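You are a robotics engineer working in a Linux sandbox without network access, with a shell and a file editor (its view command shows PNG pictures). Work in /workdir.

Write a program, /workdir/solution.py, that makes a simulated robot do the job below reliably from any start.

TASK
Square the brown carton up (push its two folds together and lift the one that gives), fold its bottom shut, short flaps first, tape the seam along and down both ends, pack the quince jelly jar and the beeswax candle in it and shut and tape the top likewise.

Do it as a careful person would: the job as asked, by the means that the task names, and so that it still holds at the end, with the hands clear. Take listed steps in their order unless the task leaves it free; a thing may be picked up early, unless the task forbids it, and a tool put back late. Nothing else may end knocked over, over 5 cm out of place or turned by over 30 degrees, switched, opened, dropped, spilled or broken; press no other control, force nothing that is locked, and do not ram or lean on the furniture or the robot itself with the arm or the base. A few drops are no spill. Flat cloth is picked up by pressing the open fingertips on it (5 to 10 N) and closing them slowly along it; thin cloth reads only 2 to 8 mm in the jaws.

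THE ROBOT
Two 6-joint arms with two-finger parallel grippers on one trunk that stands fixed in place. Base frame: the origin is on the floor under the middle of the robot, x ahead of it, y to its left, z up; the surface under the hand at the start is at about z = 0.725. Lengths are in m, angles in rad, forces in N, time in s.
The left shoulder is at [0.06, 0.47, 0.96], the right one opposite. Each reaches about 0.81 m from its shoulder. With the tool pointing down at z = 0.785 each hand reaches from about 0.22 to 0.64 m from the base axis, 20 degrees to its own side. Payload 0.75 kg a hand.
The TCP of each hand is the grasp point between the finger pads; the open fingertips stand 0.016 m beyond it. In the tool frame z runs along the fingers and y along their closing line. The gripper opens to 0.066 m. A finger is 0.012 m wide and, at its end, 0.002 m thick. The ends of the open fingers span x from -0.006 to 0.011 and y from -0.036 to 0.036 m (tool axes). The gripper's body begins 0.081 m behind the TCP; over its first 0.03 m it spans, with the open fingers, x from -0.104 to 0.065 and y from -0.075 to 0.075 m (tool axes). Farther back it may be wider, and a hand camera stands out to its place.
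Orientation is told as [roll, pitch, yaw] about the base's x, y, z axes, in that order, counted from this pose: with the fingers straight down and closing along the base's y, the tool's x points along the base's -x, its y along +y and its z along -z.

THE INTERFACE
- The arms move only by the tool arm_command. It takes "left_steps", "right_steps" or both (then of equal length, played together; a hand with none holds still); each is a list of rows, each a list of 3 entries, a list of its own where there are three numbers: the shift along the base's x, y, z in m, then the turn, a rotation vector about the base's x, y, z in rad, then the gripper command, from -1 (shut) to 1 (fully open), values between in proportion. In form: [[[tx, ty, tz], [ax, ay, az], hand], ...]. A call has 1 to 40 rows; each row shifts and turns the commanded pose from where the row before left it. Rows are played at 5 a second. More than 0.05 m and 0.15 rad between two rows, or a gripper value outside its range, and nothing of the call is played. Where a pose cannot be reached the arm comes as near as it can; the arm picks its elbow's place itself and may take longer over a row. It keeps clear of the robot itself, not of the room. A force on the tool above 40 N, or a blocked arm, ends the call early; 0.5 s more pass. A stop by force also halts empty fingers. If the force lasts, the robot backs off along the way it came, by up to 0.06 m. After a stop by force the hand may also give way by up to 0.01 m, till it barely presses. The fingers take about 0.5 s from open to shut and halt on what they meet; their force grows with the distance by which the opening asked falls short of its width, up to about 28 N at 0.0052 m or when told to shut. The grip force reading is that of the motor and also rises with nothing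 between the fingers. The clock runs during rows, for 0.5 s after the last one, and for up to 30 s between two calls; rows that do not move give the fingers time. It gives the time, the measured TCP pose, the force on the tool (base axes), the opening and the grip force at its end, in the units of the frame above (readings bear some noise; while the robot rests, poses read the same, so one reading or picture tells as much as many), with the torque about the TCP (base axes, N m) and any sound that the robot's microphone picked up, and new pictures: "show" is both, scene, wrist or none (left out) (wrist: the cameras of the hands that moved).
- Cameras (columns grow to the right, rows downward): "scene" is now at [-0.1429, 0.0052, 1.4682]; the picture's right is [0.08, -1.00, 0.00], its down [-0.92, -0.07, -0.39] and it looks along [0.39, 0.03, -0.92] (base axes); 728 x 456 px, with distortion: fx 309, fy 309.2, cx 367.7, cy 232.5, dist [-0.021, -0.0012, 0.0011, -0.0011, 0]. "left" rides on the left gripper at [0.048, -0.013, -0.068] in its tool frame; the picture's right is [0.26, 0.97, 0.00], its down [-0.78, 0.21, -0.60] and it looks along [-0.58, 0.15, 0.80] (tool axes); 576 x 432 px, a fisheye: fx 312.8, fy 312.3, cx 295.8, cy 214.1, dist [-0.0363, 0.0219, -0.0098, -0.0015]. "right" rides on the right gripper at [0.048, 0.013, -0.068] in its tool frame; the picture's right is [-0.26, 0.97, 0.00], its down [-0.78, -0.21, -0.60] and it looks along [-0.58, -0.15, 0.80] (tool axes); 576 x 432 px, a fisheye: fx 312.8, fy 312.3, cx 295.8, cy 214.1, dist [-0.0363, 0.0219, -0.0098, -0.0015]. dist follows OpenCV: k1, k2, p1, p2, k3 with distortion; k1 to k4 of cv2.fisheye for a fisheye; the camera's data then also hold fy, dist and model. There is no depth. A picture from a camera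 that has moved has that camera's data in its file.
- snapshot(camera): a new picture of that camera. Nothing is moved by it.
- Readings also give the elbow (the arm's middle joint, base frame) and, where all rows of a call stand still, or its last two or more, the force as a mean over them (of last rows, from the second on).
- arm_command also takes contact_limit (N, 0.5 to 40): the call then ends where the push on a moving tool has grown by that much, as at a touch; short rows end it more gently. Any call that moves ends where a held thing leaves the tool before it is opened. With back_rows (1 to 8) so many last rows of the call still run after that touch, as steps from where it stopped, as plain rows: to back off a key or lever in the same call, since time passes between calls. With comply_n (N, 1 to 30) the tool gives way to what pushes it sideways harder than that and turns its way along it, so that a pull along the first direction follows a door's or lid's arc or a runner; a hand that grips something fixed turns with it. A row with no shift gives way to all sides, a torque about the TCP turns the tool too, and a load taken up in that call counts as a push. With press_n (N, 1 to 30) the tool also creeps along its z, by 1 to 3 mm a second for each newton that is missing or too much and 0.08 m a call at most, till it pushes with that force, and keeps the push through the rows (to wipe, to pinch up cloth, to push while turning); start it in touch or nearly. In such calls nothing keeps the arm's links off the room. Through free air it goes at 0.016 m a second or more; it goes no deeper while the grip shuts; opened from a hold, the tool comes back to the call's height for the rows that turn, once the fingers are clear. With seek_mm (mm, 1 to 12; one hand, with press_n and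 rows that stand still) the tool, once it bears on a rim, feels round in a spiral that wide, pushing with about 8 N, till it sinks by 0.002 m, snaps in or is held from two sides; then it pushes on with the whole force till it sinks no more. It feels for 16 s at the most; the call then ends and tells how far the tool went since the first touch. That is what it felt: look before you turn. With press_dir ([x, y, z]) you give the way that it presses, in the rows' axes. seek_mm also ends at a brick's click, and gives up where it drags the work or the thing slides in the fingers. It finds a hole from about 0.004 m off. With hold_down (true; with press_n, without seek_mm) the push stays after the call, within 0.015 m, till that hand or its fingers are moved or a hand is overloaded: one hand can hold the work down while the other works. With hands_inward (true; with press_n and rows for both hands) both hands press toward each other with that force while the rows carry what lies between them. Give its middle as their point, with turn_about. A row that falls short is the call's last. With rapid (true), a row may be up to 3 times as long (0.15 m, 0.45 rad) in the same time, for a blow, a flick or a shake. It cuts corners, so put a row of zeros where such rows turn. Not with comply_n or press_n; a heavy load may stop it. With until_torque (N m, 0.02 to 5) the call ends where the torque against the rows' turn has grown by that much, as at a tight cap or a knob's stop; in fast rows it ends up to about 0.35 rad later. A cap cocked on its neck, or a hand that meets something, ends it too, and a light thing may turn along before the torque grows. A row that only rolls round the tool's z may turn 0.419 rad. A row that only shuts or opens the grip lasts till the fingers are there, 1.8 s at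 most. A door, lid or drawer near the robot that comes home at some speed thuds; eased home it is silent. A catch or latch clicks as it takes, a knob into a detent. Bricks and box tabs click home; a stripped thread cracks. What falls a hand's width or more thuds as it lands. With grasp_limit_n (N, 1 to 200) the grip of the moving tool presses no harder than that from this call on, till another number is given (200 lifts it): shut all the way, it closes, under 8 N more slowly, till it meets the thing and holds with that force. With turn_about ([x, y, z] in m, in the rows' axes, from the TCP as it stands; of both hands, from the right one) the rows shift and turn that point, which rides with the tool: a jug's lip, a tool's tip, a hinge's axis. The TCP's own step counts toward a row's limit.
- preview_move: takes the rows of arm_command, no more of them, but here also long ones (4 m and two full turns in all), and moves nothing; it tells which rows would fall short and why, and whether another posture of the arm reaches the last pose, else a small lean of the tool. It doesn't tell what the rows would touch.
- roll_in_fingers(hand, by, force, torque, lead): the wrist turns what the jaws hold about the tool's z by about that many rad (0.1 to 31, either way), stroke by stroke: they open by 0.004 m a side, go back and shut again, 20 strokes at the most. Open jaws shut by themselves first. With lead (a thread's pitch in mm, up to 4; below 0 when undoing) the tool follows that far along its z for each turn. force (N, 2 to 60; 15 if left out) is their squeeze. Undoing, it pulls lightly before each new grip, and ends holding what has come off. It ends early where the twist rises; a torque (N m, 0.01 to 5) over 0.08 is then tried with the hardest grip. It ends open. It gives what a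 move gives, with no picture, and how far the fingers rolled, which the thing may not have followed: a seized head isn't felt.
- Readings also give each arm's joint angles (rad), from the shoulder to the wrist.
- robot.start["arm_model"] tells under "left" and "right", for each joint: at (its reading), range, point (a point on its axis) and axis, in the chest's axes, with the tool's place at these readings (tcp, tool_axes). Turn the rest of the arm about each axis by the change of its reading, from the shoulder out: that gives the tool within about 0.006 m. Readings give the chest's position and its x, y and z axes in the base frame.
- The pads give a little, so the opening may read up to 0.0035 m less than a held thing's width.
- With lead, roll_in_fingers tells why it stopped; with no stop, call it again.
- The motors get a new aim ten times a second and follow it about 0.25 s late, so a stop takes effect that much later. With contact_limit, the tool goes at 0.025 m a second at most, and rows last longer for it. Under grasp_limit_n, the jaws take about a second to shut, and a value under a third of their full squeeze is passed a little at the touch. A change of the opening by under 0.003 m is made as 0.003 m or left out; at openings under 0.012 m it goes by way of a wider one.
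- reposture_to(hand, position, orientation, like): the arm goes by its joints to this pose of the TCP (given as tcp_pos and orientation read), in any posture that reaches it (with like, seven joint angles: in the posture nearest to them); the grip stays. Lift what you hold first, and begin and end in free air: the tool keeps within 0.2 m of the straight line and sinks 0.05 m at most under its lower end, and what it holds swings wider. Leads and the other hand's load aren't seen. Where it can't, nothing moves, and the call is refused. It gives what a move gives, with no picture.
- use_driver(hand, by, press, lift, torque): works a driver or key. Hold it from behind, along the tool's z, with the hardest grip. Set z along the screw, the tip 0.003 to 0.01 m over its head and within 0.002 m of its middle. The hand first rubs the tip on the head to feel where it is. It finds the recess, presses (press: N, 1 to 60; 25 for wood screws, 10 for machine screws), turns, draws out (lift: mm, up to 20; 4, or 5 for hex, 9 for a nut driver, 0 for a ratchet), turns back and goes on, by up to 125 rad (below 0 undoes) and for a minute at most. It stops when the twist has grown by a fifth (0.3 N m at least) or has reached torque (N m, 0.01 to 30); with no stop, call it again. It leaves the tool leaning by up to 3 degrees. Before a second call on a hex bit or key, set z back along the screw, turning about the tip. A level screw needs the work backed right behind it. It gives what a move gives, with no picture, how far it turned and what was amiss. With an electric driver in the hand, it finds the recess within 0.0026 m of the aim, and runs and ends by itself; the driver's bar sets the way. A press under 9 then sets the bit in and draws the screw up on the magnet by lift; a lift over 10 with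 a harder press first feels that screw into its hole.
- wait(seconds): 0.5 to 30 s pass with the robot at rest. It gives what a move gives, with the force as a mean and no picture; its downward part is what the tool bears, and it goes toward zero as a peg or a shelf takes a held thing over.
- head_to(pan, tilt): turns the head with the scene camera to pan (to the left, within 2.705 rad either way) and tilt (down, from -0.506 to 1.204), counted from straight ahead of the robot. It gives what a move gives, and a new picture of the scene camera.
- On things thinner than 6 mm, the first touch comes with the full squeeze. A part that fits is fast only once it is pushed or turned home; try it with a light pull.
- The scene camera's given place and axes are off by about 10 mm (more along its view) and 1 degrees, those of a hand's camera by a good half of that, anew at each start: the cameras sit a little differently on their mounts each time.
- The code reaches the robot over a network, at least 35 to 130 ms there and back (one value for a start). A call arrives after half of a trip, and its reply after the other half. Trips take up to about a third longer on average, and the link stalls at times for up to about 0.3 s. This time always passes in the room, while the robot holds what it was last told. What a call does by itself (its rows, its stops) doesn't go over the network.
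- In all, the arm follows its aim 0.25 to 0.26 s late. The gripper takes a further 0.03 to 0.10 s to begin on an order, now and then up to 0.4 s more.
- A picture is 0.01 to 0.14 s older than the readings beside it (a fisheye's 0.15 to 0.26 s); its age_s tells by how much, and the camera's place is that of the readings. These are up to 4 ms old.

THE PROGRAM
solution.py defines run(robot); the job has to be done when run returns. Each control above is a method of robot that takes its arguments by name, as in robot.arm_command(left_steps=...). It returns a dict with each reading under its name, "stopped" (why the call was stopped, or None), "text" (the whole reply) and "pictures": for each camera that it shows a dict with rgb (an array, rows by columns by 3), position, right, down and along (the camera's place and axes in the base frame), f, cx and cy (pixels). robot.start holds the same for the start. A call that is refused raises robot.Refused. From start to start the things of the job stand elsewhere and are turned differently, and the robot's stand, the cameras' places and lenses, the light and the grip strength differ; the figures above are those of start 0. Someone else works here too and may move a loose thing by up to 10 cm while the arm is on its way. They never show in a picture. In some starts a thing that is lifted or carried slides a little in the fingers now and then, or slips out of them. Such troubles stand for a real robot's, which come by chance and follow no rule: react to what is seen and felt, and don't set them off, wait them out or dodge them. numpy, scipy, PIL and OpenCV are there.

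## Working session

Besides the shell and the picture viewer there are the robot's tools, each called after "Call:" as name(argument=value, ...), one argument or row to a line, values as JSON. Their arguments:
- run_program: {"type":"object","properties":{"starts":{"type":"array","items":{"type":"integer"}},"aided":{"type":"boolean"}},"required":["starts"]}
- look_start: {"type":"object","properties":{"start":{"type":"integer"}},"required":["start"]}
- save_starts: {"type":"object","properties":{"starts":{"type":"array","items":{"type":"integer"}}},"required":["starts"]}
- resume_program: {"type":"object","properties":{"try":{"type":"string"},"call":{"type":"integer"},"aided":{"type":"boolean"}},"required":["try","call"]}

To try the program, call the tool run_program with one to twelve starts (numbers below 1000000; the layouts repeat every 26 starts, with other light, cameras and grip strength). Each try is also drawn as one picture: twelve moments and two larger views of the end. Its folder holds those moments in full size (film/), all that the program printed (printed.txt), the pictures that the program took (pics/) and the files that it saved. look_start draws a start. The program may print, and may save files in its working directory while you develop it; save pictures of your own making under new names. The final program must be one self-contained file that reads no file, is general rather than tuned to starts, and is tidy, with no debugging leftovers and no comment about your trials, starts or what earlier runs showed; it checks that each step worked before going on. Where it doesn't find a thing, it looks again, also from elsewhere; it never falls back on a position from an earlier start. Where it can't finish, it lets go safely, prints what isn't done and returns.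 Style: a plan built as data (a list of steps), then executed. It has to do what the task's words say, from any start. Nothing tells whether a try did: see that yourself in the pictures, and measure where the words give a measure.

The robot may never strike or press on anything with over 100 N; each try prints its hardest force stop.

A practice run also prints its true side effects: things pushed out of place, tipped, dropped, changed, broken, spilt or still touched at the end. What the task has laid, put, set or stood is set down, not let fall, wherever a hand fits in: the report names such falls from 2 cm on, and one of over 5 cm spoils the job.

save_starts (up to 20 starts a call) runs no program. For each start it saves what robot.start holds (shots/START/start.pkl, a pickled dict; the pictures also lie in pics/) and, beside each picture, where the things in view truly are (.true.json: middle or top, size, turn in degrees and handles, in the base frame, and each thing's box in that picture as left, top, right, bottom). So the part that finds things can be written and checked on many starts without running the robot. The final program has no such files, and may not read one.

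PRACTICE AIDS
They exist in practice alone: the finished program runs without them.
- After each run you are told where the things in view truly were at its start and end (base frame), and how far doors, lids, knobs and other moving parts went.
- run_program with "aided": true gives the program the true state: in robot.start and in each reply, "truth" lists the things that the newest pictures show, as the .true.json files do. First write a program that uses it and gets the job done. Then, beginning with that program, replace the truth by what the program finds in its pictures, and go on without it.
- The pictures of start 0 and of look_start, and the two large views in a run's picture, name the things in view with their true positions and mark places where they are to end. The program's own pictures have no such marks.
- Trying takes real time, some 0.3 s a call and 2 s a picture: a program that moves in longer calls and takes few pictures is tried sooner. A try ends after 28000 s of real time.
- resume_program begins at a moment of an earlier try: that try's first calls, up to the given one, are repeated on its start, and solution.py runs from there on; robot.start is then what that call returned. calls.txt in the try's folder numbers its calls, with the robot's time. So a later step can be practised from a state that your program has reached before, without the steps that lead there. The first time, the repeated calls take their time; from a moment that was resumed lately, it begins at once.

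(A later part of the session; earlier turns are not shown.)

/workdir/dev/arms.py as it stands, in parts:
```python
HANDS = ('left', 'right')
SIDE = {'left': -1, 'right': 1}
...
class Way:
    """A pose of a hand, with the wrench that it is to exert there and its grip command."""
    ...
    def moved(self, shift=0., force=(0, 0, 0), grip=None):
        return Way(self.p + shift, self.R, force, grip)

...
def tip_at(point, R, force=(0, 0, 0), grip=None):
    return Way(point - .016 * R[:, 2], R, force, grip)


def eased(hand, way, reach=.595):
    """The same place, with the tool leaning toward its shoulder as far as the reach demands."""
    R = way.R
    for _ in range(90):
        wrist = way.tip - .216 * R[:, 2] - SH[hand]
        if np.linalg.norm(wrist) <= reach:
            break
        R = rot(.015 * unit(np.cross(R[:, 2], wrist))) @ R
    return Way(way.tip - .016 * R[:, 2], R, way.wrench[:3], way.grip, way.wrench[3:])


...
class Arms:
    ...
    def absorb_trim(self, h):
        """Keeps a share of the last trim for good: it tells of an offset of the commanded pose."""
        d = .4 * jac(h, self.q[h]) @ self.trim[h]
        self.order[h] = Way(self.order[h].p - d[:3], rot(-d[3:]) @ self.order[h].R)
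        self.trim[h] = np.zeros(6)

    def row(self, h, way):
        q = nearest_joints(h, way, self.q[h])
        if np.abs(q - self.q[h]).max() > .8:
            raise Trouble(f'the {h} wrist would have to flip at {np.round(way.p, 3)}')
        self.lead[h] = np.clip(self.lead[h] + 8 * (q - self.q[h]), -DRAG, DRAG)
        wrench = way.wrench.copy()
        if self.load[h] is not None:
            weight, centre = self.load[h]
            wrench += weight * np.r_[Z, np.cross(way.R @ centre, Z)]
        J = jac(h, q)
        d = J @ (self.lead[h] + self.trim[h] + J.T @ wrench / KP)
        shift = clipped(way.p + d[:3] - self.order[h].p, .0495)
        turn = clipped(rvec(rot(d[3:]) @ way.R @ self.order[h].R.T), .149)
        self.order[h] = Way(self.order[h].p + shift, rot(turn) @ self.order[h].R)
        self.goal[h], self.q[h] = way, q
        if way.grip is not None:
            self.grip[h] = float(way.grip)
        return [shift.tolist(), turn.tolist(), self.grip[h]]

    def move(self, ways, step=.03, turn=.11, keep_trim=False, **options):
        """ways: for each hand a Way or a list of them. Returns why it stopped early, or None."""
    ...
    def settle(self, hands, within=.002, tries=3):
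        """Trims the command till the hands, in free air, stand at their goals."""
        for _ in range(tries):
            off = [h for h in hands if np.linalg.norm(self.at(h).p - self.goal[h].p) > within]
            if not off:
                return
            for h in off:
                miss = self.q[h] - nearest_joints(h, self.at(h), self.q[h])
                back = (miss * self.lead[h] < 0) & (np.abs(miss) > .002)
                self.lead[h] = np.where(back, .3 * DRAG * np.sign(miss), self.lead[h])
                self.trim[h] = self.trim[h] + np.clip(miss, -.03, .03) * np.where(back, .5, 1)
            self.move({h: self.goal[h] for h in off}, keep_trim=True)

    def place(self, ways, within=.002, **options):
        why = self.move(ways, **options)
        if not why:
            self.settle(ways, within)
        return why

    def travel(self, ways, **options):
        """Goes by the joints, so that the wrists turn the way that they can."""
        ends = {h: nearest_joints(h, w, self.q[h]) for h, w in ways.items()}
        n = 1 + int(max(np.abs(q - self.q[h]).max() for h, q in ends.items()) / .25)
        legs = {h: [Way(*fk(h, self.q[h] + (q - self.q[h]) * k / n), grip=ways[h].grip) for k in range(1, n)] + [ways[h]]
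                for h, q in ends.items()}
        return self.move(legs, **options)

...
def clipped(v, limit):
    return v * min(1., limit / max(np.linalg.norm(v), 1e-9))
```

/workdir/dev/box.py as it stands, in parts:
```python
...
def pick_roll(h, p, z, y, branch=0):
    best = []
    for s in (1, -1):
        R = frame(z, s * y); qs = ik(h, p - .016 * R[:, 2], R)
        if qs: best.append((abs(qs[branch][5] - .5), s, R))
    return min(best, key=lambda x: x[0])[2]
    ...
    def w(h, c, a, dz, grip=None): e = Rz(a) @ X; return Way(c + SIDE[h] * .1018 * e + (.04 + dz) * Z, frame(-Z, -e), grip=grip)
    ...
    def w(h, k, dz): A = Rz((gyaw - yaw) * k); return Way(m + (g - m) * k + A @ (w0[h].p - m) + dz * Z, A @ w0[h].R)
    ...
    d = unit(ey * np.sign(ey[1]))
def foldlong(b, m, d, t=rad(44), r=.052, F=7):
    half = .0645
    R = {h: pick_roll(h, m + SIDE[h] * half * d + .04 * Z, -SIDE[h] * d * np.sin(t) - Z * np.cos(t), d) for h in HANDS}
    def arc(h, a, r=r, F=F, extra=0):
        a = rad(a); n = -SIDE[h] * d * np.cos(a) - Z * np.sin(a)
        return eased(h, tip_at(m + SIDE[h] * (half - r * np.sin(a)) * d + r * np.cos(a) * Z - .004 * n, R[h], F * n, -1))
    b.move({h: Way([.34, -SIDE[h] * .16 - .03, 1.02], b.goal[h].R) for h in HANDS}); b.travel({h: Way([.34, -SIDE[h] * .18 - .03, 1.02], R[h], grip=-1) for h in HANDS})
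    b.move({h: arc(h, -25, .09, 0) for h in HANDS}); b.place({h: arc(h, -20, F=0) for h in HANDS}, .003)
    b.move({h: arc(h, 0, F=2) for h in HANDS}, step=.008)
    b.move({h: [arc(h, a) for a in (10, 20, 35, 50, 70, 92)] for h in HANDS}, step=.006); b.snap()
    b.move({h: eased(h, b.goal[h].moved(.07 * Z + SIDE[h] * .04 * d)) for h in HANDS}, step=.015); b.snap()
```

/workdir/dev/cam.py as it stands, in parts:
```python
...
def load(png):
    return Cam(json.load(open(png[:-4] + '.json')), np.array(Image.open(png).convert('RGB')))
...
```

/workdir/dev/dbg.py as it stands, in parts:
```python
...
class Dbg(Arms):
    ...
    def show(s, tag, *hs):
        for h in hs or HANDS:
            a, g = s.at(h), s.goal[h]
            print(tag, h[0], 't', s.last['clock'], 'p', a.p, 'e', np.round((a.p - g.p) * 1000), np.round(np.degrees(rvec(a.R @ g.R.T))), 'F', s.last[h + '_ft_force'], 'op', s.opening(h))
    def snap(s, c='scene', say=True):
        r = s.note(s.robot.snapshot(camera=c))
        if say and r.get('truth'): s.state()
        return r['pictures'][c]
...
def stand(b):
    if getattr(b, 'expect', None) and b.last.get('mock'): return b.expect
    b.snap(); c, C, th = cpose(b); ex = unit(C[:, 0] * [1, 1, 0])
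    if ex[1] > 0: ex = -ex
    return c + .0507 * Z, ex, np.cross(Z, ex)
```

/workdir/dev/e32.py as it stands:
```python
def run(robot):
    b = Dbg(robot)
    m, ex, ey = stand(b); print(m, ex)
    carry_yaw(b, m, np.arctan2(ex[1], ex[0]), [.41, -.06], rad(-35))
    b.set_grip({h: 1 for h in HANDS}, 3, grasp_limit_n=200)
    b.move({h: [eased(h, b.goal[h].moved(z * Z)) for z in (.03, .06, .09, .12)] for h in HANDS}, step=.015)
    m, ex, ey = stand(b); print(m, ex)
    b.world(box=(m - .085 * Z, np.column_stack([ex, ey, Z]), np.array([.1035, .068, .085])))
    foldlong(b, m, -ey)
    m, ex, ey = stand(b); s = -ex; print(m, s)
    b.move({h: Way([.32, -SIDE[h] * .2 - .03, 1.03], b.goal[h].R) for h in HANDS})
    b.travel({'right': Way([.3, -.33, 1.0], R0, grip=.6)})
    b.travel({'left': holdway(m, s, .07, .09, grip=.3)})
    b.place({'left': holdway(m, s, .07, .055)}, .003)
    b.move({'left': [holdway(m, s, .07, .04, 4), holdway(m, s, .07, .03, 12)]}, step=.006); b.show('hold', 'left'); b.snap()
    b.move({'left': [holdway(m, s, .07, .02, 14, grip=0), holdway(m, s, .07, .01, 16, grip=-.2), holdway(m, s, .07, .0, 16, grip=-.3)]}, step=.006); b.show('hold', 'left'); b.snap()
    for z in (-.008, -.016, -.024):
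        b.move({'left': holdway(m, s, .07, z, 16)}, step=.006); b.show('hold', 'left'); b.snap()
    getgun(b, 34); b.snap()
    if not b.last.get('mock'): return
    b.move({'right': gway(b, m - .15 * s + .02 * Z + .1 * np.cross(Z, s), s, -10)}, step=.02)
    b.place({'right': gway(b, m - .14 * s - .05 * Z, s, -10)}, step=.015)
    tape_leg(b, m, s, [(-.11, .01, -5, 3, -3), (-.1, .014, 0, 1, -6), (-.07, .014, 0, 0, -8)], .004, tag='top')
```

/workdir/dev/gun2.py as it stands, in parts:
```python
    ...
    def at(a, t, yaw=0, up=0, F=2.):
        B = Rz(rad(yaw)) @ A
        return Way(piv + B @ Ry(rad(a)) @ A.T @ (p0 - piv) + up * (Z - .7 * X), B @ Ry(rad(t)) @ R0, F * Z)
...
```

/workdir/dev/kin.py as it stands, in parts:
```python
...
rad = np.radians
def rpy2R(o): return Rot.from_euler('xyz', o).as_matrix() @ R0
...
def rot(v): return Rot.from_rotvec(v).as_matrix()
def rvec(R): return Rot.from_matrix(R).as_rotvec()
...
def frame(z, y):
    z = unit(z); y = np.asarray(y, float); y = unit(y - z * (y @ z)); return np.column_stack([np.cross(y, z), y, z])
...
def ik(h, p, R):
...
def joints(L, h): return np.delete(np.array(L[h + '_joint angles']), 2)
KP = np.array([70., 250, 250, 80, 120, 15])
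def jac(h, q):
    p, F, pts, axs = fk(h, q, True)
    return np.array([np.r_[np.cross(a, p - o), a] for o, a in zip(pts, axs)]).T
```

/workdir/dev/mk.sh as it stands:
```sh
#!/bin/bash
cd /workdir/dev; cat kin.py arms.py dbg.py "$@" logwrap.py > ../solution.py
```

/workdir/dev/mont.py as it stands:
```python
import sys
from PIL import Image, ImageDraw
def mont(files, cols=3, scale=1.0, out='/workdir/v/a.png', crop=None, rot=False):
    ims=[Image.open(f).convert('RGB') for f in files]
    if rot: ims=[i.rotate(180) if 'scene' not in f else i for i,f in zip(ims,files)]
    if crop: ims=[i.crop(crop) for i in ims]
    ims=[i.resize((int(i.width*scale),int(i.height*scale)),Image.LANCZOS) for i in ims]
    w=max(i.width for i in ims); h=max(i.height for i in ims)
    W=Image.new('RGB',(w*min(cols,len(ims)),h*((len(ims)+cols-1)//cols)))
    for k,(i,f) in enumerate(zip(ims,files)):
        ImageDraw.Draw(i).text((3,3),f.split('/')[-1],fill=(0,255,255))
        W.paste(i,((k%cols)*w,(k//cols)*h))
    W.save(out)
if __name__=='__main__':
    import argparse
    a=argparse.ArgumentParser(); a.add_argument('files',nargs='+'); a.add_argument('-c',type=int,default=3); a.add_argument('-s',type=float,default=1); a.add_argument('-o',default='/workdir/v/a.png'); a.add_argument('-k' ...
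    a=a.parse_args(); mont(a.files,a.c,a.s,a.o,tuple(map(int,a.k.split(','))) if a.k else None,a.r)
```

Call:
resume_program(
  try="runs/036_start1",
  call=102,
  aided=true,
)

```text
start 1: the program crashed; ended at 167 s after 5 calls; force stops 0; side effects: none; picture: runs/040_start1/film.png
truly, at the start (base frame, m): brown carton middle [0.388, 0.061, 0.727], turned -83.0 degrees; quince jelly jar middle [0.427, 0.333, 0.763], turned -81.0 degrees; brown carton inside top [0.344, 0.055, 0.793], turned -83.0 degrees; beeswax candle middle [0.338, 0.319, 0.76], turned 9.0 degrees; brown carton back bottom flap middle [0.322, -0.079, 0.735], turned to 0.0 degrees (shut 90.0, open 0.0); brown carton back wall middle [0.405, -0.068, 0.735], turned to 178.0 degrees (shut 90.0, open 0.0); brown carton front bottom flap middle [0.305, 0.05, 0.727], turned to 0.0 degrees (shut 90.0, open 0.0); brown carton left bottom flap middle [0.304, 0.085, 0.733], turned to 0.0 degrees (shut 90.0, open 0.0); brown carton back top flap middle [0.488, -0.057, 0.735], turned to 0.0 degrees (shut 90.0, open 0.0); brown carton left wall middle [0.384, 0.096, 0.733], turned to 2.0 degrees (shut 90.0, open 0.0); brown carton front top flap middle [0.471, 0.072, 0.727], turned to 0.0 degrees (shut 90.0, open 0.0); brown carton left top flap middle [0.463, 0.106, 0.733], turned to 0.0 degrees (shut 90.0, open 0.0); gift tray middle [0.383, 0.326, 0.732], turned -81.0 degrees; green tape gun middle [0.35, -0.374, 0.754], turned 2.0 degrees; carton leaflet middle [0.774, -0.034, 0.858], turned -77.0 degrees
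truly, at the end (base frame, m): brown carton middle [0.369, -0.114, 0.841], turned -36.0 degrees; quince jelly jar middle [0.427, 0.333, 0.763], turned -81.0 degrees; brown carton inside top [0.408, -0.06, 0.886], turned -36.0 degrees; beeswax candle middle [0.338, 0.319, 0.76], turned 9.0 degrees; brown carton right bottom flap middle [0.463, -0.1, 0.881], turned to 102.2 degrees (shut 90.0, open 0.0); brown carton left bottom flap middle [0.352, -0.018, 0.881], turned to 101.8 degrees (shut 90.0, open 0.0); brown carton back bottom flap middle [0.446, -0.005, 0.925], turned to 0.5 degrees (shut 90.0, open 0.0); brown carton front bottom flap middle [0.369, -0.113, 0.925], turned to 1.3 degrees (shut 90.0, open 0.0); brown carton right wall middle [0.49, -0.119, 0.841], turned to 90.9 degrees (shut 90.0, open 0.0); brown carton left wall middle [0.325, 0.001, 0.841], turned to 90.9 degrees (shut 90.0, open 0.0); brown carton back wall middle [0.446, -0.004, 0.841], turned to 89.1 degrees (shut 90.0, open 0.0); brown carton right top flap middle [0.49, -0.119, 0.762], turned to -0.0 degrees (shut 90.0, open 0.0); brown carton left top flap middle [0.325, 0.001, 0.762], turned to -0.1 degrees (shut 90.0, open 0.0); brown carton back top flap middle [0.446, -0.004, 0.758], turned to 0.4 degrees (shut 90.0, open 0.0); brown carton front top flap middle [0.37, -0.113, 0.758], turned to 1.5 degrees (shut 90.0, open 0.0); carton leaflet middle [0.774, -0.034, 0.858], turned -77.0 degrees
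truly, parts that move: brown carton back bottom flap turns from 90 (shut) to 0 (open) degrees: 0 at the start, 0 to 0.5 on the way, 0.5 at the end; brown carton back wall turns from 90 (shut) to 0 (open) degrees: 178 at the start, 89.1 to 178 on the way, 89.1 at the end; brown carton front bottom flap turns from 90 (shut) to 0 (open) degrees: 0 at the start, 0 to 1.3 on the way, 1.3 at the end; brown carton left bottom flap turns from 90 (shut) to 0 (open) degrees: 0 at the start, 0 to 172 on the way, 101.8 at the end; brown carton back top flap turns from 90 (shut) to 0 (open) degrees: 0 at the start, 0 to 0.4 on the way, 0.4 at the end; brown carton left wall turns from 90 (shut) to 0 (open) degrees: 2 at the start, 2 to 90.9 on the way, 90.9 at the end; brown carton front top flap turns from 90 (shut) to 0 (open) degrees: 0 at the start, 0 to 1.9 on the way, 1.5 at the end; brown carton left top flap turns from 90 (shut) to 0 (open) degrees: 0 at the start, -0.1 to 0 on the way, -0.1 at the end
   TRUE wall 90 b[172 172 1 1] t[-0 0 1 0] ton [0.298, -0.043, 0.842] y-49.0 t90
[0.348 0.001 0.893] [ 0.661 -0.751  0.   ]
   TRUE wall 91 b[102 102 1 1] t[-0 0 2 0] ton [0.369, -0.114, 0.841] y-36.0 t90
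[ 0.407 -0.06   0.892] [ 0.808 -0.589  0.   ]
Traceback (most recent call last):
  File "solution.py", line 414, in run
    try: _run(L)
         ~~~~^^^
  File "solution.py", line 384, in run
    foldlong(b, m, -ey)
    ~~~~~~~~^^^^^^^^^^^
  File "solution.py", line 327, in foldlong
    R = {h: pick_roll(h, m + SIDE[h] * half * d + .04 * Z, -SIDE[h] * d * np.sin(t) - Z * np.cos(t), d) for h in HANDS}
            ~~~~~~~~~^^^^^^^^^^^^^^^^^^^^^^^^^^^^^^^^^^^^^^^^^^^^^^^^^^^^^^^^^^^^^^^^^^^^^^^^^^^^^^^^^^
  File "solution.py", line 282, in pick_roll
    return min(best, key=lambda x: x[0])[2]
           ~~~^^^^^^^^^^^^^^^^^^^^^^^^^^
ValueError: min() iterable argument is empty
```

```bash
cd /workdir/dev; python3 - <<'EOF'
s = open('box.py').read()
s = s.replace("R = frame(z, s * y); qs = ik(h, p - .016 * R[:, 2], R)", "R = frame(z, s * y); w = eased(h, tip_at(p, R)); qs = ik(h, w.p, w.R)")
open('box.py', 'w').write(s)
EOF
./mk.sh box.py gun2.py e32.py; python3 mock.py ../runs/036_start1 13 2>&1| grep -v TRUE | tail -3
```

```text
hold l t 204.7 p [ 0.34  -0.004  0.846] e [ -7.  12. -38.] [4. 2. 0.] F [-1.5, 0.9, -0.1] op 0.0231
grip r t 213.5 p [ 0.286 -0.393  0.747] e [-0. -0. -0.] [-0.  0. -0.] F [-0.2, -2.3, 0.4] op 0.0
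top roller [-0.072  0.007  0.008] true [-0.217  0.19  -0.194] lam 78.0 F [-0.2 -2.3  0.4] op 0.0 
```

Call:
resume_program(
  try="runs/036_start1",
  call=102,
  aided=true,
)

```text
start 1: the program ran to its end; ended at 232 s after 46 calls; force stops 0; side effects: gift carton left bottom is still touched; gift tape gun is still touched; gift carton back bottom is still touched; gift carton front bottom is still touched; picture: runs/041_start1/film.png
truly, at the start (base frame, m): brown carton middle [0.388, 0.061, 0.727], turned -83.0 degrees; quince jelly jar middle [0.427, 0.333, 0.763], turned -81.0 degrees; brown carton inside top [0.344, 0.055, 0.793], turned -83.0 degrees; beeswax candle middle [0.338, 0.319, 0.76], turned 9.0 degrees; brown carton back bottom flap middle [0.322, -0.079, 0.735], turned to 0.0 degrees (shut 90.0, open 0.0); brown carton back wall middle [0.405, -0.068, 0.735], turned to 178.0 degrees (shut 90.0, open 0.0); brown carton front bottom flap middle [0.305, 0.05, 0.727], turned to 0.0 degrees (shut 90.0, open 0.0); brown carton left bottom flap middle [0.304, 0.085, 0.733], turned to 0.0 degrees (shut 90.0, open 0.0); brown carton back top flap middle [0.488, -0.057, 0.735], turned to 0.0 degrees (shut 90.0, open 0.0); brown carton left wall middle [0.384, 0.096, 0.733], turned to 2.0 degrees (shut 90.0, open 0.0); brown carton front top flap middle [0.471, 0.072, 0.727], turned to 0.0 degrees (shut 90.0, open 0.0); brown carton left top flap middle [0.463, 0.106, 0.733], turned to 0.0 degrees (shut 90.0, open 0.0); gift tray middle [0.383, 0.326, 0.732], turned -81.0 degrees; green tape gun middle [0.35, -0.374, 0.754], turned 2.0 degrees; carton leaflet middle [0.774, -0.034, 0.858], turned -77.0 degrees
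truly, at the end (base frame, m): brown carton middle [0.329, -0.16, 0.846], turned -30.0 degrees; quince jelly jar middle [0.427, 0.333, 0.763], turned -81.0 degrees; beeswax candle middle [0.338, 0.319, 0.76], turned 9.0 degrees; brown carton left bottom flap middle [0.301, -0.067, 0.875], turned to 115.3 degrees (shut 90.0, open 0.0); brown carton left wall middle [0.277, -0.052, 0.841], turned to 88.0 degrees (shut 90.0, open 0.0); brown carton back bottom flap middle [0.396, -0.046, 0.93], turned to 1.9 degrees (shut 90.0, open 0.0); brown carton back wall middle [0.4, -0.047, 0.846], turned to 92.0 degrees (shut 90.0, open 0.0); brown carton front bottom flap middle [0.337, -0.14, 0.922], turned to 40.4 degrees (shut 90.0, open 0.0); green tape gun middle [0.478, -0.41, 0.931], turned -171.0 degrees; brown carton right bottom flap middle [0.423, -0.137, 0.889], turned to 102.0 degrees (shut 90.0, open 0.0); brown carton left top flap middle [0.28, -0.054, 0.761], turned to -0.1 degrees (shut 90.0, open 0.0); brown carton back top flap middle [0.403, -0.049, 0.762], turned to 0.1 degrees (shut 90.0, open 0.0); brown carton front top flap middle [0.332, -0.162, 0.762], turned to 1.3 degrees (shut 90.0, open 0.0); brown carton right wall middle [0.452, -0.155, 0.851], turned to 88.0 degrees (shut 90.0, open 0.0); brown carton right top flap middle [0.455, -0.157, 0.771], turned to -0.0 degrees (shut 90.0, open 0.0); gift tray middle [0.383, 0.326, 0.732], turned -81.0 degrees
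truly, parts that move: brown carton back bottom flap turns from 90 (shut) to 0 (open) degrees: 0 at the start, 0 to 1.9 on the way, 1.9 at the end; brown carton back wall turns from 90 (shut) to 0 (open) degrees: 178 at the start, 89.5 to 178 on the way, 92 at the end; brown carton front bottom flap turns from 90 (shut) to 0 (open) degrees: 0 at the start, 0 to 85.9 on the way, 40.4 at the end; brown carton left bottom flap turns from 90 (shut) to 0 (open) degrees: 0 at the start, 0 to 172 on the way, 115.3 at the end; brown carton back top flap turns from 90 (shut) to 0 (open) degrees: 0 at the start, -0.8 to 0.3 on the way, 0.1 at the end; brown carton left wall turns from 90 (shut) to 0 (open) degrees: 2 at the start, 2 to 90.5 on the way, 88 at the end; brown carton front top flap turns from 90 (shut) to 0 (open) degrees: 0 at the start, 0 to 2.9 on the way, 1.3 at the end; brown carton left top flap turns from 90 (shut) to 0 (open) degrees: 0 at the start, -0.1 to 0 on the way, -0.1 at the end
   TRUE wall 90 b[172 172 1 1] t[-0 0 1 0] ton [0.298, -0.043, 0.842] y-49.0 t90
[0.348 0.001 0.893] [ 0.661 -0.751  0.   ]
   TRUE wall 90 b[102 102 1 1] t[-0 0 1 0] ton [0.369, -0.113, 0.841] y-36.0 t90
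[ 0.408 -0.059  0.892] [ 0.808 -0.589  0.   ]
   TRUE wall 88 b[102 102 86 2] t[-0 0 3 -1] ton [0.342, -0.157, 0.841] y-31.0 t90
   TRUE wall 88 b[102 102 42 2] t[-0 0 2 -1] ton [0.338, -0.16, 0.841] y-31.0 t90
   TRUE wall 88 b[102 102 42 2] t[-0 0 2 -1] ton [0.338, -0.16, 0.841] y-31.0 t90
[ 0.374 -0.104  0.892] [-0.856  0.517 -0.   ]
hold l t 204.0 p [ 0.308 -0.06   0.918] e [ -0.   5. -18.] [4. 1. 0.] F [1.2, -2.0, 2.6] op 0.0424
   TRUE wall 88 b[102 102 43 1] t[-0 0 2 -1] ton [0.337, -0.165, 0.841] y-30.0 t90
hold l t 205.9 p [ 0.307 -0.058  0.885] e [ -1.   7. -21.] [ 5.  1. -0.] F [0.2, -3.6, 11.7] op 0.0236
   TRUE wall 88 b[121 102 42 1] t[-0 0 1 0] ton [0.329, -0.159, 0.847] y-30.0 t90
hold l t 207.0 p [ 0.308 -0.059  0.886] e [  0.   5. -12.] [ 4.  1. -1.] F [0.7, -2.9, 15.9] op 0.0232
   TRUE wall 88 b[119 102 42 1] t[-0 0 1 0] ton [0.329, -0.159, 0.847] y-30.0 t90
hold l t 208.1 p [ 0.309 -0.061  0.887] e [ 1.  3. -3.] [ 4. -0. -1.] F [0.0, -2.6, 20.3] op 0.0232
   TRUE wall 88 b[117 102 42 1] t[-0 0 1 0] ton [0.329, -0.16, 0.846] y-30.0 t90
hold l t 209.2 p [ 0.31  -0.063  0.888] e [2. 2. 5.] [ 3. -1. -2.] F [-0.2, -3.7, 27.0] op 0.0232
   TRUE wall 88 b[115 102 41 2] t[-0 0 1 0] ton [0.329, -0.16, 0.846] y-30.0 t90
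grip r t 220.3 p [ 0.287 -0.394  0.747] e [ 2. -1. -0.] [0. 0. 1.] F [-0.2, 0.8, 1.0] op 0.022
   in hand: handle [ 0.018  0.004 -0.023] psi 38.8 d [-0.77   0.155  0.619] seen True
   TRUE wall 88 b[115 102 40 2] t[-0 0 1 0] ton [0.329, -0.16, 0.846] y-30.0 t90
```

```bash
cd /workdir/dev; python3 - <<'EOF'
s = open('box.py').read()
a = s.index("def foldlong")
s = s[:a] + """def foldlong(b, m, d, t=rad(44), r=.05, F=7, first='right'):
    half = .0645; other = 'left' if first == 'right' else 'right'
    R = {h: pick_roll(h, m + SIDE[h] * half * d + .04 * Z, -SIDE[h] * d * np.sin(t) - Z * np.cos(t), d) for h in HANDS}
    def arc(h, a, r=r, F=F, push=0):
        a = rad(a); n = -SIDE[h] * d * np.cos(a) - Z * np.sin(a)
        return eased(h, tip_at(m + SIDE[h] * (half - r * np.sin(a)) * d + r * np.cos(a) * Z - .004 * n, R[h], F * n - SIDE[h] * push * d, -1))
    b.move({h: Way([.34, -SIDE[h] * .16 - .03, 1.02], b.goal[h].R) for h in HANDS}); b.travel({h: Way([.34, -SIDE[h] * .18 - .03, 1.02], R[h], grip=-1) for h in HANDS})
    b.move({h: arc(h, -25, .09, 0) for h in HANDS})
    back = lambda F: arc(other, 0, .015, F)
    b.place({first: arc(first, -20, F=0), other: back(0).moved(SIDE[other] * .018 * d)}, .003)
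    A = (10, 20, 35, 50, 70, 90)
    b.move({first: [arc(first, 0, F=1)] + [arc(first, a) for a in A], other: [back(1)] + [back(F * np.cos(rad(a))) for a in A]}, step=.006); b.show('one'); b.snap()
    b.move({first: arc(first, 90, F=13), other: back(0).moved(SIDE[other] * .018 * d)}, step=.01)
    b.place({other: arc(other, -20, F=0)}, .003); b.show('press'); b.snap()
    b.move({other: [arc(other, 0, F=1)] + [arc(other, a) for a in A], first: [arc(first, 90, F=13)] + [arc(first, 90, F=13, push=.6 * F * np.cos(rad(a))) for a in A]}, step=.006); b.show('two'); b.snap()
    b.move({other: arc(other, 90, F=12)}, step=.01); b.snap()
    b.move({h: [arc(h, 90, F=5), arc(h, 50, F=0), eased(h, arc(h, 40, F=0).moved(.04 * Z + SIDE[h] * .04 * d))] for h in HANDS}, step=.015); b.snap()
"""
open('box.py', 'w').write(s)
s = open('e32.py').read()
a = s.index("    m, ex, ey = stand(b); print(m, ex)\n    carry"); b = s.index("    m, ex, ey = stand(b); print(m, ex)\n    b.world")
s = s[:a] + s[b:]
open('e33.py', 'w').write(s)
EOF
./mk.sh box.py gun2.py e33.py; python3 mock.py ../runs/040_start1 -1 2>&1| grep -v TRUE | grep '##\|!!\|rror\|Troub'; tail -3 ../runs/040_start1/calls.txt
```

```text
   ## near foldlong:336 {'right-box': 0.008}
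   ## near foldlong:337 {'right-box': 0.007}
   ## near foldlong:339 {'left-box': 0.003, 'right-box': 0.007}
   ## near foldlong:340 {'left-box': 0.003}
   ## near foldlong:341 {'left-box': 0.003, 'right-box': 0.007}
   ## near run:393 {'left-box': 0.011}
   ## near run:395 {'left-box': 0.005}
   ## near run:395 {'left-box': -0.003}
   ## near run:395 {'left-box': -0.011}
KeyError: 'green tape gun'
105 164.3 s arm_command
106 166.7 s arm_command
107 166.8 s snapshot
```

Call:
resume_program(
  try="runs/040_start1",
  call=107,
  aided=true,
)

```text
start 1: the program ran to its end; ended at 246 s after 54 calls; force stops 0; side effects: gift carton left bottom is still touched; gift tape gun is still touched; gift carton back bottom is still touched; gift carton front bottom is still touched; picture: runs/042_start1/film.png
truly, at the start (base frame, m): brown carton middle [0.388, 0.061, 0.727], turned -83.0 degrees; quince jelly jar middle [0.427, 0.333, 0.763], turned -81.0 degrees; brown carton inside top [0.344, 0.055, 0.793], turned -83.0 degrees; beeswax candle middle [0.338, 0.319, 0.76], turned 9.0 degrees; brown carton back bottom flap middle [0.322, -0.079, 0.735], turned to 0.0 degrees (shut 90.0, open 0.0); brown carton back wall middle [0.405, -0.068, 0.735], turned to 178.0 degrees (shut 90.0, open 0.0); brown carton front bottom flap middle [0.305, 0.05, 0.727], turned to 0.0 degrees (shut 90.0, open 0.0); brown carton left bottom flap middle [0.304, 0.085, 0.733], turned to 0.0 degrees (shut 90.0, open 0.0); brown carton back top flap middle [0.488, -0.057, 0.735], turned to 0.0 degrees (shut 90.0, open 0.0); brown carton left wall middle [0.384, 0.096, 0.733], turned to 2.0 degrees (shut 90.0, open 0.0); brown carton front top flap middle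 [0.471, 0.072, 0.727], turned to 0.0 degrees (shut 90.0, open 0.0); brown carton left top flap middle [0.463, 0.106, 0.733], turned to 0.0 degrees (shut 90.0, open 0.0); gift tray middle [0.383, 0.326, 0.732], turned -81.0 degrees; green tape gun middle [0.35, -0.374, 0.754], turned 2.0 degrees; carton leaflet middle [0.774, -0.034, 0.858], turned -77.0 degrees
truly, at the end (base frame, m): brown carton middle [0.365, -0.121, 0.841], turned -34.0 degrees; quince jelly jar middle [0.427, 0.333, 0.763], turned -81.0 degrees; brown carton inside top [0.402, -0.066, 0.886], turned -34.0 degrees; beeswax candle middle [0.338, 0.319, 0.76], turned 9.0 degrees; brown carton left bottom flap middle [0.339, -0.023, 0.866], turned to 131.2 degrees (shut 90.0, open 0.0); brown carton left wall middle [0.318, -0.009, 0.841], turned to 89.6 degrees (shut 90.0, open 0.0); brown carton back bottom flap middle [0.44, -0.011, 0.925], turned to 1.1 degrees (shut 90.0, open 0.0); brown carton back wall middle [0.44, -0.011, 0.841], turned to 90.4 degrees (shut 90.0, open 0.0); green tape gun middle [0.48, -0.413, 0.931], turned -176.0 degrees; brown carton front bottom flap middle [0.382, -0.096, 0.905], turned to 67.9 degrees (shut 90.0, open 0.0); brown carton left top flap middle [0.318, -0.009, 0.762], turned to -0.1 degrees (shut 90.0, open 0.0); brown carton right bottom flap middle [0.46, -0.105, 0.881], turned to 102.1 degrees (shut 90.0, open 0.0); brown carton back top flap middle [0.44, -0.011, 0.758], turned to 0.1 degrees (shut 90.0, open 0.0); brown carton front top flap middle [0.366, -0.12, 0.758], turned to 3.4 degrees (shut 90.0, open 0.0); brown carton right wall middle [0.487, -0.123, 0.841], turned to 89.6 degrees (shut 90.0, open 0.0); brown carton right top flap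 middle [0.487, -0.123, 0.762], turned to -0.0 degrees (shut 90.0, open 0.0)
truly, parts that move: brown carton back bottom flap turns from 90 (shut) to 0 (open) degrees: 0 at the start, 0 to 20.3 on the way, 1.1 at the end; brown carton back wall turns from 90 (shut) to 0 (open) degrees: 178 at the start, 89.1 to 178 on the way, 90.4 at the end; brown carton front bottom flap turns from 90 (shut) to 0 (open) degrees: 0 at the start, 0 to 90.7 on the way, 67.9 at the end; brown carton left bottom flap turns from 90 (shut) to 0 (open) degrees: 0 at the start, 0 to 172 on the way, 131.2 at the end; brown carton back top flap turns from 90 (shut) to 0 (open) degrees: 0 at the start, 0 to 1.8 on the way, 0.1 at the end; brown carton left wall turns from 90 (shut) to 0 (open) degrees: 2 at the start, 2 to 90.9 on the way, 89.6 at the end; brown carton front top flap turns from 90 (shut) to 0 (open) degrees: 0 at the start, 0 to 3.4 on the way, 3.4 at the end; brown carton left top flap turns from 90 (shut) to 0 (open) degrees: 0 at the start, -0.1 to 0 on the way, -0.1 at the end
   TRUE wall 91 b[102 102 1 1] t[-0 0 2 0] ton [0.369, -0.114, 0.841] y-36.0 t90
[ 0.407 -0.06   0.892] [ 0.808 -0.589  0.   ]
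one l t 184.0 p [0.457 0.002 0.926] e [ 3. -3.  8.] [-1.  1. -0.] F [-2.1, 1.2, -1.2] op 0.0
one r t 184.0 p [ 0.395 -0.088  0.911] e [ 3. -8.  4.] [-3. -1. -3.] F [0.6, -1.7, 6.7] op 0.0
   TRUE wall 87 b[102 102 90 2] t[-0 0 1 1] ton [0.365, -0.118, 0.841] y-31.0 t90
press l t 188.8 p [0.469 0.013 0.968] e [ 6. -6. 19.] [-2. -3. -0.] F [6.3, -5.3, -0.1] op 0.0
press r t 188.8 p [ 0.395 -0.088  0.91 ] e [ 3. -8.  2.] [-3. -0. -3.] F [0.3, 1.4, 12.8] op 0.0
   TRUE wall 87 b[102 102 91 2] t[-0 0 1 1] ton [0.365, -0.118, 0.841] y-31.0 t90
two l t 193.5 p [ 0.404 -0.059  0.951] e [-18. -21.  44.] [-4. -1. -1.] F [-5.3, -0.1, 25.8] op 0.0
two r t 193.5 p [ 0.396 -0.088  0.909] e [ 4. -7.  2.] [-3. -0. -3.] F [2.5, 1.1, 12.0] op 0.0
   TRUE wall 87 b[102 102 91 19] t[-0 0 0 2] ton [0.366, -0.118, 0.841] y-31.0 t90
   TRUE wall 87 b[102 102 91 20] t[-0 0 0 2] ton [0.366, -0.118, 0.841] y-31.0 t90
   TRUE wall 87 b[102 102 53 5] t[-0 0 1 1] ton [0.369, -0.111, 0.841] y-34.0 t90
   TRUE wall 87 b[102 102 53 5] t[-0 0 1 1] ton [0.369, -0.111, 0.841] y-34.0 t90
[ 0.408 -0.058  0.892] [-0.834  0.552 -0.   ]
hold l t 216.1 p [ 0.344 -0.012  0.938] e [-1.  4.  2.] [ 5.  2. -1.] F [-0.3, -1.0, 0.3] op 0.0424
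   TRUE wall 87 b[102 102 53 5] t[-0 0 1 1] ton [0.369, -0.111, 0.841] y-34.0 t90
hold l t 218.2 p [ 0.342 -0.006  0.902] e [-2.  9. -4.] [ 6.  3. -1.] F [-0.9, 0.4, 2.5] op 0.0236
   TRUE wall 87 b[103 102 53 5] t[-0 0 1 1] ton [0.368, -0.114, 0.841] y-33.0 t90
hold l t 219.3 p [ 0.343 -0.006  0.898] e [-1.  9.  0.] [ 5.  3. -1.] F [0.3, 0.8, 4.3] op 0.0232
   TRUE wall 87 b[111 102 55 5] t[-0 0 2 1] ton [0.367, -0.116, 0.841] y-32.0 t90
hold l t 220.4 p [ 0.345 -0.006  0.892] e [1. 9. 1.] [ 5.  2. -1.] F [1.1, 1.3, 6.7] op 0.0228
   TRUE wall 88 b[123 102 62 3] t[-0 0 3 1] ton [0.367, -0.118, 0.841] y-33.0 t90
hold l t 221.5 p [ 0.347 -0.006  0.885] e [3. 9. 3.] [ 5.  2. -0.] F [0.7, 1.3, 7.1] op 0.0224
   TRUE wall 89 b[131 102 67 1] t[-0 0 3 0] ton [0.365, -0.121, 0.841] y-33.0 t90
grip r t 234.1 p [ 0.286 -0.393  0.746] e [-0. -0. -1.] [0. 0. 0.] F [-1.6, -1.3, 0.4] op 0.022
   in hand: handle [ 0.017  0.003 -0.022] psi 39.5 d [-0.762  0.164  0.627] seen True
   TRUE wall 90 b[131 102 68 1] t[-0 0 3 0] ton [0.365, -0.121, 0.841] y-34.0 t90
```

```bash
cd /workdir/dev; cat > lg.py <<'EOF'
import sys, pickle
from kin import *
np.set_printoptions(precision=4, suppress=True, linewidth=200)
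log = pickle.load(open(sys.argv[1] + '/log.pkl', 'rb')); h = sys.argv[2]; a, b = int(sys.argv[3]), int(sys.argv[4])
p = np.array(log[0][2][h + '_tcp_pos']); R = rpy2R(log[0][2][h + '_orientation'])
for i, (n, kw, r) in enumerate(log):
    for t, w, g in kw.get(h + '_steps', []): p = p + t; R = rot(w) @ R
    if a <= i < b and kw.get(h + '_steps'):
        q = joints(r, h); qo = ik(h, p, R); qo = min(qo, key=lambda x: np.abs(x - q).sum()) if qo else q * np.nan
        print(i, len(kw[h + '_steps']), 'order', p, 'at', np.array(r[h + '_tcp_pos']), 'q', q.round(2), 'dq', (qo - q).round(3), 'F', r[h + '_ft_force'], r['stopped'] or '', [l for l in r['text'].split('\n') if 'reach' in l or 'short' in l])
EOF
python3 lg.py ../runs/042_start1 left 0 24;  python3 mont.py ../runs/042_start1/pics/*scene.png -c 4 -s 1.6 -k 230,40,500,280
```

```text
2 6 order [0.3388 0.1313 1.0228] at [0.3416 0.1284 1.028 ] q [ 0.9   0.19  1.44 -0.03  1.36  1.86] dq [ 0.005 -0.011  0.033 -0.01  -0.016  0.004] F [1.8, -3.4, 0.9]  []
3 18 order [0.3386 0.1507 1.0135] at [0.3397 0.1508 1.0268] q [ 0.51  0.26  1.55  0.78  1.53 -0.22] dq [ 0.009 -0.014  0.051 -0.014 -0.064 -0.032] F [-1.0, 1.4, -0.3]  []
4 7 order [0.4747 0.0351 0.9786] at [0.4776 0.037  0.9831] q [0.56 1.02 0.37 0.82 1.68 0.12] dq [ 0.011 -0.107  0.215 -0.029 -0.114 -0.098] F [-3.8, 2.5, 0.3]  []
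5 3 order [0.4653 0.0185 0.9131] at [0.4673 0.0186 0.9218] q [0.6  1.11 0.38 0.8  1.64 0.04] dq [ 0.008 -0.088  0.189 -0.03  -0.104 -0.081] F [-4.5, 2.9, -0.4]  []
6 1 order [0.467  0.0167 0.9198] at [0.4691 0.0188 0.9107] q [0.6  1.11 0.41 0.77 1.62 0.01] dq [ 0.011 -0.119  0.188 -0.026 -0.111 -0.08 ] F [1.0, -0.7, -0.7]  []
7 1 order [0.4676 0.0135 0.9292] at [0.4706 0.0153 0.9201] q [ 0.61  1.09  0.42  0.77  1.6  -0.02] dq [ 0.011 -0.122  0.199 -0.02  -0.118 -0.079] F [4.0, -3.1, -0.6]  []
8 1 order [0.4698 0.0118 0.9379] at [0.4709 0.0121 0.9293] q [ 0.61  1.05  0.48  0.77  1.56 -0.04] dq [ 0.008 -0.108  0.171 -0.018 -0.108 -0.07 ] F [5.2, -3.9, 0.0]  []
9 20 order [0.4559 0.0016 0.93  ] at [0.4566 0.0016 0.9259] q [0.64 1.08 0.44 0.79 1.58 0.04] dq [ 0.008 -0.102  0.174 -0.026 -0.104 -0.074] F [-2.1, 1.2, -1.2]  []
11 2 order [0.4673 0.0167 0.9289] at [0.4674 0.0158 0.9325] q [0.61 1.08 0.42 0.79 1.62 0.01] dq [ 0.004 -0.094  0.183 -0.023 -0.106 -0.079] F [1.5, -1.4, -0.2]  []
12 2 order [0.4634 0.0163 0.961 ] at [0.4674 0.0179 0.9513] q [0.6  1.05 0.41 0.79 1.63 0.07] dq [ 0.011 -0.126  0.203 -0.025 -0.113 -0.084] F [3.2, -2.3, -0.5]  []
13 1 order [0.4618 0.015  0.9678] at [0.4648 0.0159 0.9601] q [0.61 1.   0.47 0.79 1.6  0.04] dq [ 0.013 -0.108  0.168 -0.034 -0.101 -0.072] F [6.7, -3.9, -0.1]  []
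14 1 order [0.4645 0.015  0.9745] at [0.4677 0.0157 0.9667] q [0.61 0.98 0.49 0.77 1.58 0.  ] dq [ 0.012 -0.112  0.174 -0.029 -0.108 -0.067] F [5.0, -3.9, -0.2]  []
15 1 order [0.4664 0.0138 0.9764] at [0.4689 0.0129 0.9682] q [0.61 0.96 0.52 0.77 1.55 0.  ] dq [ 0.01  -0.108  0.169 -0.026 -0.104 -0.063] F [6.3, -5.3, -0.1]  []
17 20 order [ 0.4249 -0.0402  0.9006] at [ 0.4042 -0.0595  0.9507] q [0.77 0.99 0.54 0.81 1.44 0.07] dq [-0.027 -0.003  0.133 -0.065 -0.09  -0.089] F [-5.3, -0.1, 25.8]  []
19 2 order [ 0.4243 -0.038   0.8899] at [ 0.4039 -0.0601  0.9503] q [0.77 0.99 0.55 0.81 1.43 0.07] dq [-0.029  0.011  0.134 -0.076 -0.085 -0.088] F [-4.1, -1.2, 27.5]  []
21 10 order [0.46   0.0078 1.0073] at [0.4639 0.0064 1.0003] q [0.62 0.97 0.4  0.79 1.59 0.1 ] dq [ 0.009 -0.132  0.222 -0.024 -0.118 -0.087] F [-1.5, 0.4, -1.7]  []
```

View /workdir/v/a.png

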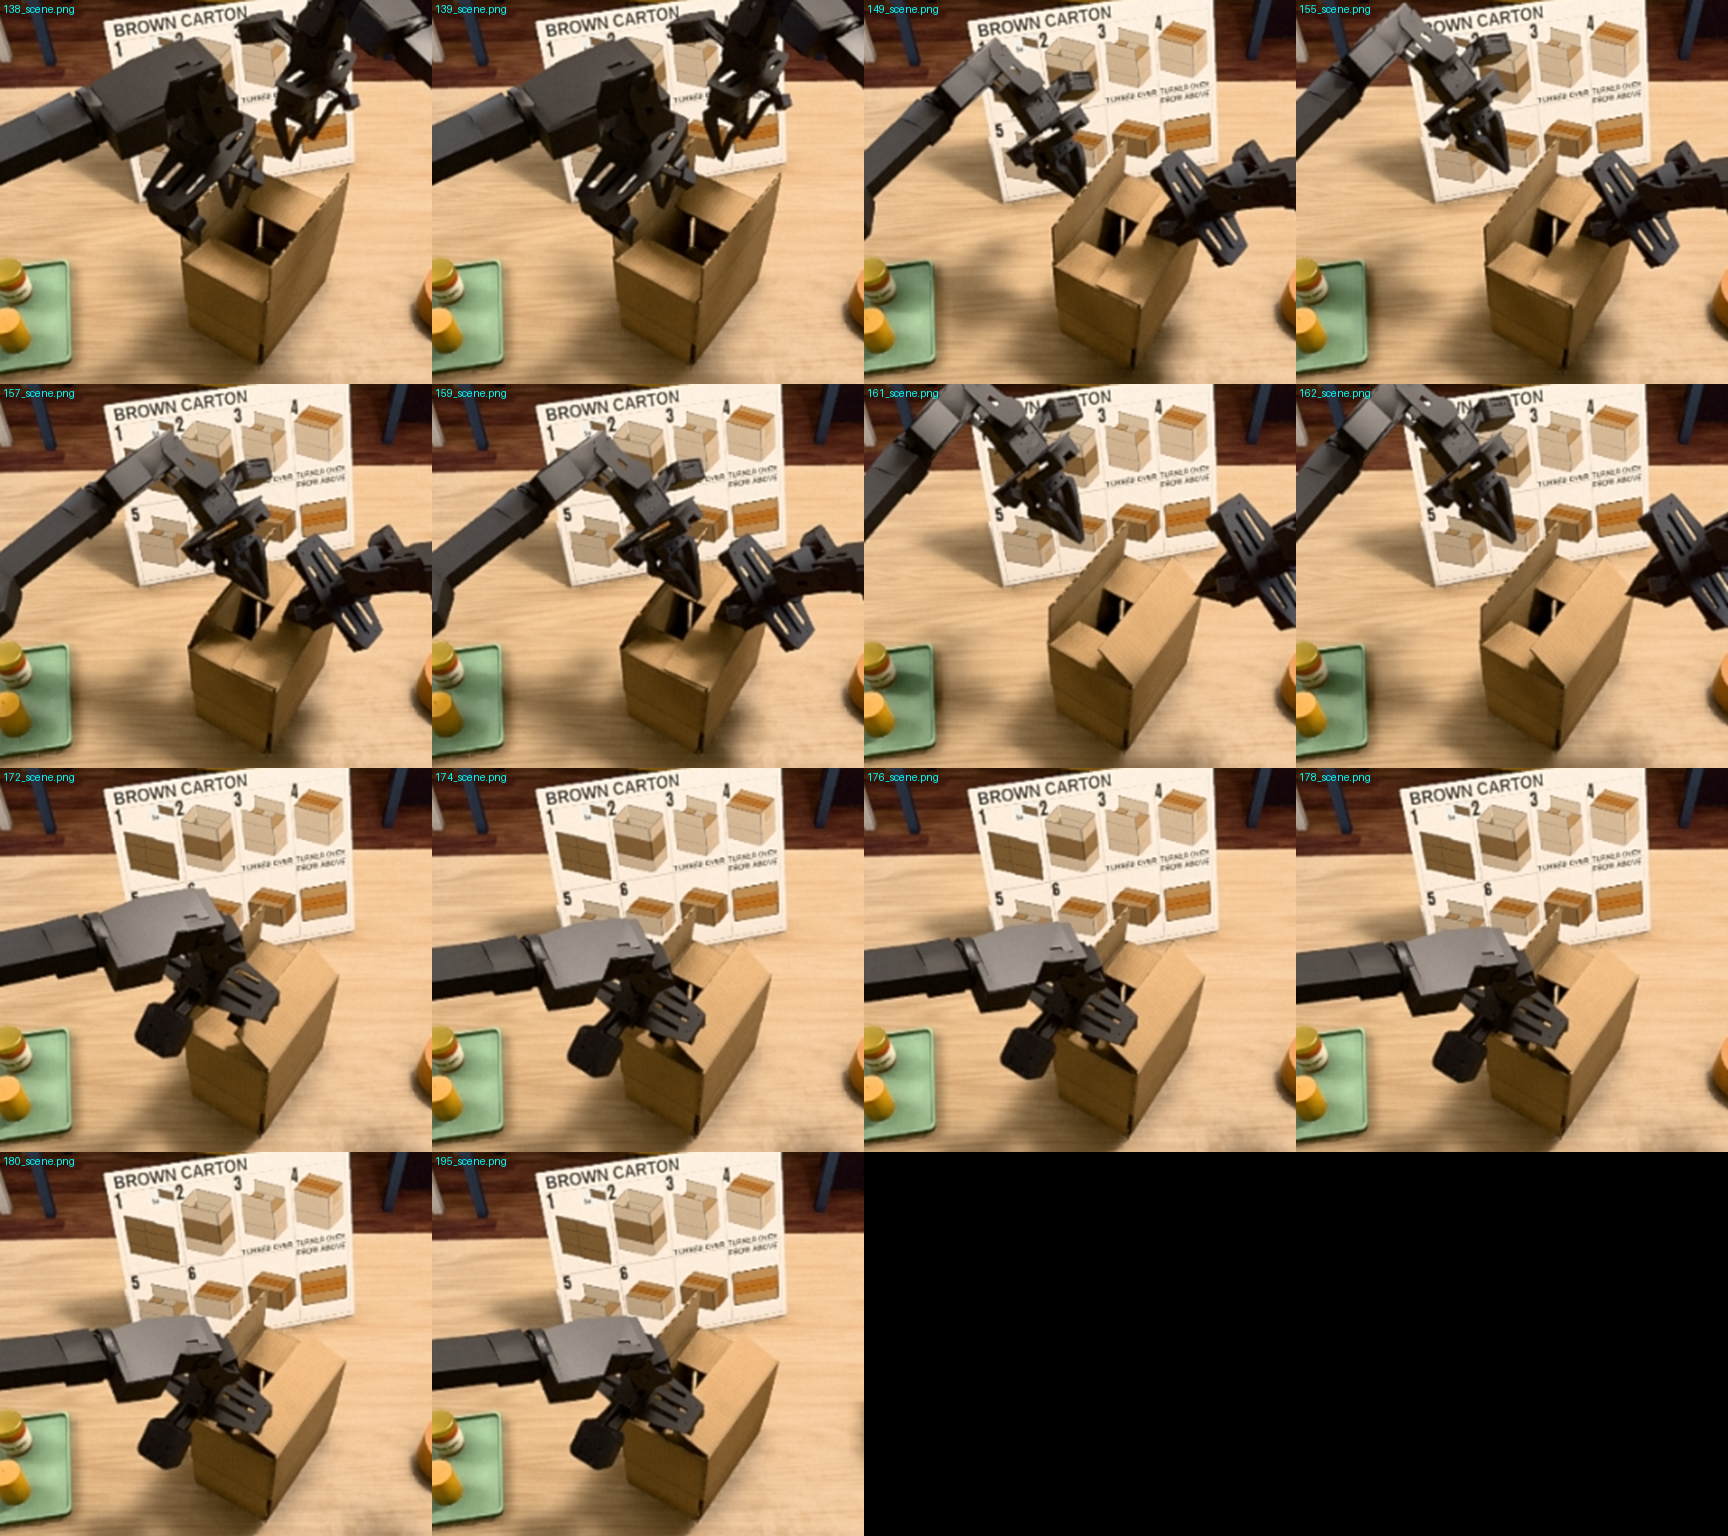

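```bash
cd /workdir/dev; python3 - <<'EOF'
s = open('arms.py').read()
a = s.index("                miss = self.q[h] - nearest_joints"); b = s.index("            self.move({h: self.goal[h] for h in off}")
s = s[:a] + """                at, goal, J = self.at(h), self.goal[h], jac(h, self.q[h])
                miss = np.r_[clipped(goal.p - at.p, .015), clipped(rvec(goal.R @ at.R.T), .06)]
                turn = np.linalg.solve(J.T @ J + 1e-4 * np.eye(6), J.T @ miss)
                back = (turn * self.lead[h] < 0) & (np.abs(turn) > .002)
                self.lead[h] = np.where(back, .3 * self.lead[h], self.lead[h])
                self.trim[h] = self.trim[h] + .9 * miss
""" + s[b:]
s = s.replace("d = .4 * jac(h, self.q[h]) @ self.trim[h]", "d = .6 * self.trim[h]")
s = s.replace("d = J @ (self.lead[h] + self.trim[h] + J.T @ wrench / KP)", "d = self.trim[h] + J @ (self.lead[h] + J.T @ wrench / KP)")
s = s.replace("reach=.595", "reach=.58")
open('arms.py', 'w').write(s)
EOF
./mk.sh box.py gun2.py e33.py; python3 mock.py ../runs/040_start1 -1 2>&1| grep -v TRUE | grep '##\|!!\|rror\|Troub'; cat stiff.py | head -40
```

```text
   ## near foldlong:338 {'right-box': 0.009}
   ## near foldlong:339 {'right-box': 0.008}
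   ## near foldlong:341 {'left-box': 0.002, 'right-box': 0.008}
   ## near foldlong:342 {'left-box': 0.002}
   ## near foldlong:343 {'left-box': 0.002, 'right-box': 0.008}
   ## near run:395 {'left-box': 0.011}
   ## near run:397 {'left-box': 0.006}
   ## near run:397 {'left-box': -0.002}
   ## near run:397 {'left-box': -0.01}
KeyError: 'green tape gun'
import pickle,sys,glob
sys.path.insert(0,'/workdir/dev')
from kin import *
D=[]
for run in sys.argv[1:]:
    log=pickle.load(open(f'/workdir/runs/{run}/log.pkl','rb'))
    pose=lambda r,h:(np.array(r[h+'_tcp_pos']),rpy2R(r[h+'_orientation']))
    aim={h:pose(log[0][2],h) for h in SH}
    for n,kw,r in log:
        if n!='arm_command': continue
        for h in SH:
            for t,a,g in kw.get(h+'_steps') or []: aim[h]=aim[h][0]+t,rot(a)@aim[h][1]
            if r['stopped']:
                if h+'_steps' in kw: aim[h]=pose(r,h)
                continue
            q=joints(r,h); J=jac(h,q); W=np.r_[r[h+'_ft_force'],r[h+'_ft_torque']]
            near=lambda P:min(ik(h,*P),key=lambda x:np.abs(x-q).sum())
            D.append(np.r_[J.T@W,near(pose(r,h))-near(aim[h])])
D=np.array(D)
for j in range(6):
    t,d=D[:,j],D[:,6+j]; k=(t@t)/(t@d); print(j,'k',round(k,1),'res mrad',np.std(d-t/k).round(4)*1000,'range tau',np.abs(t).max().round(2), np.corrcoef(t,d)[0,1].round(2))
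```

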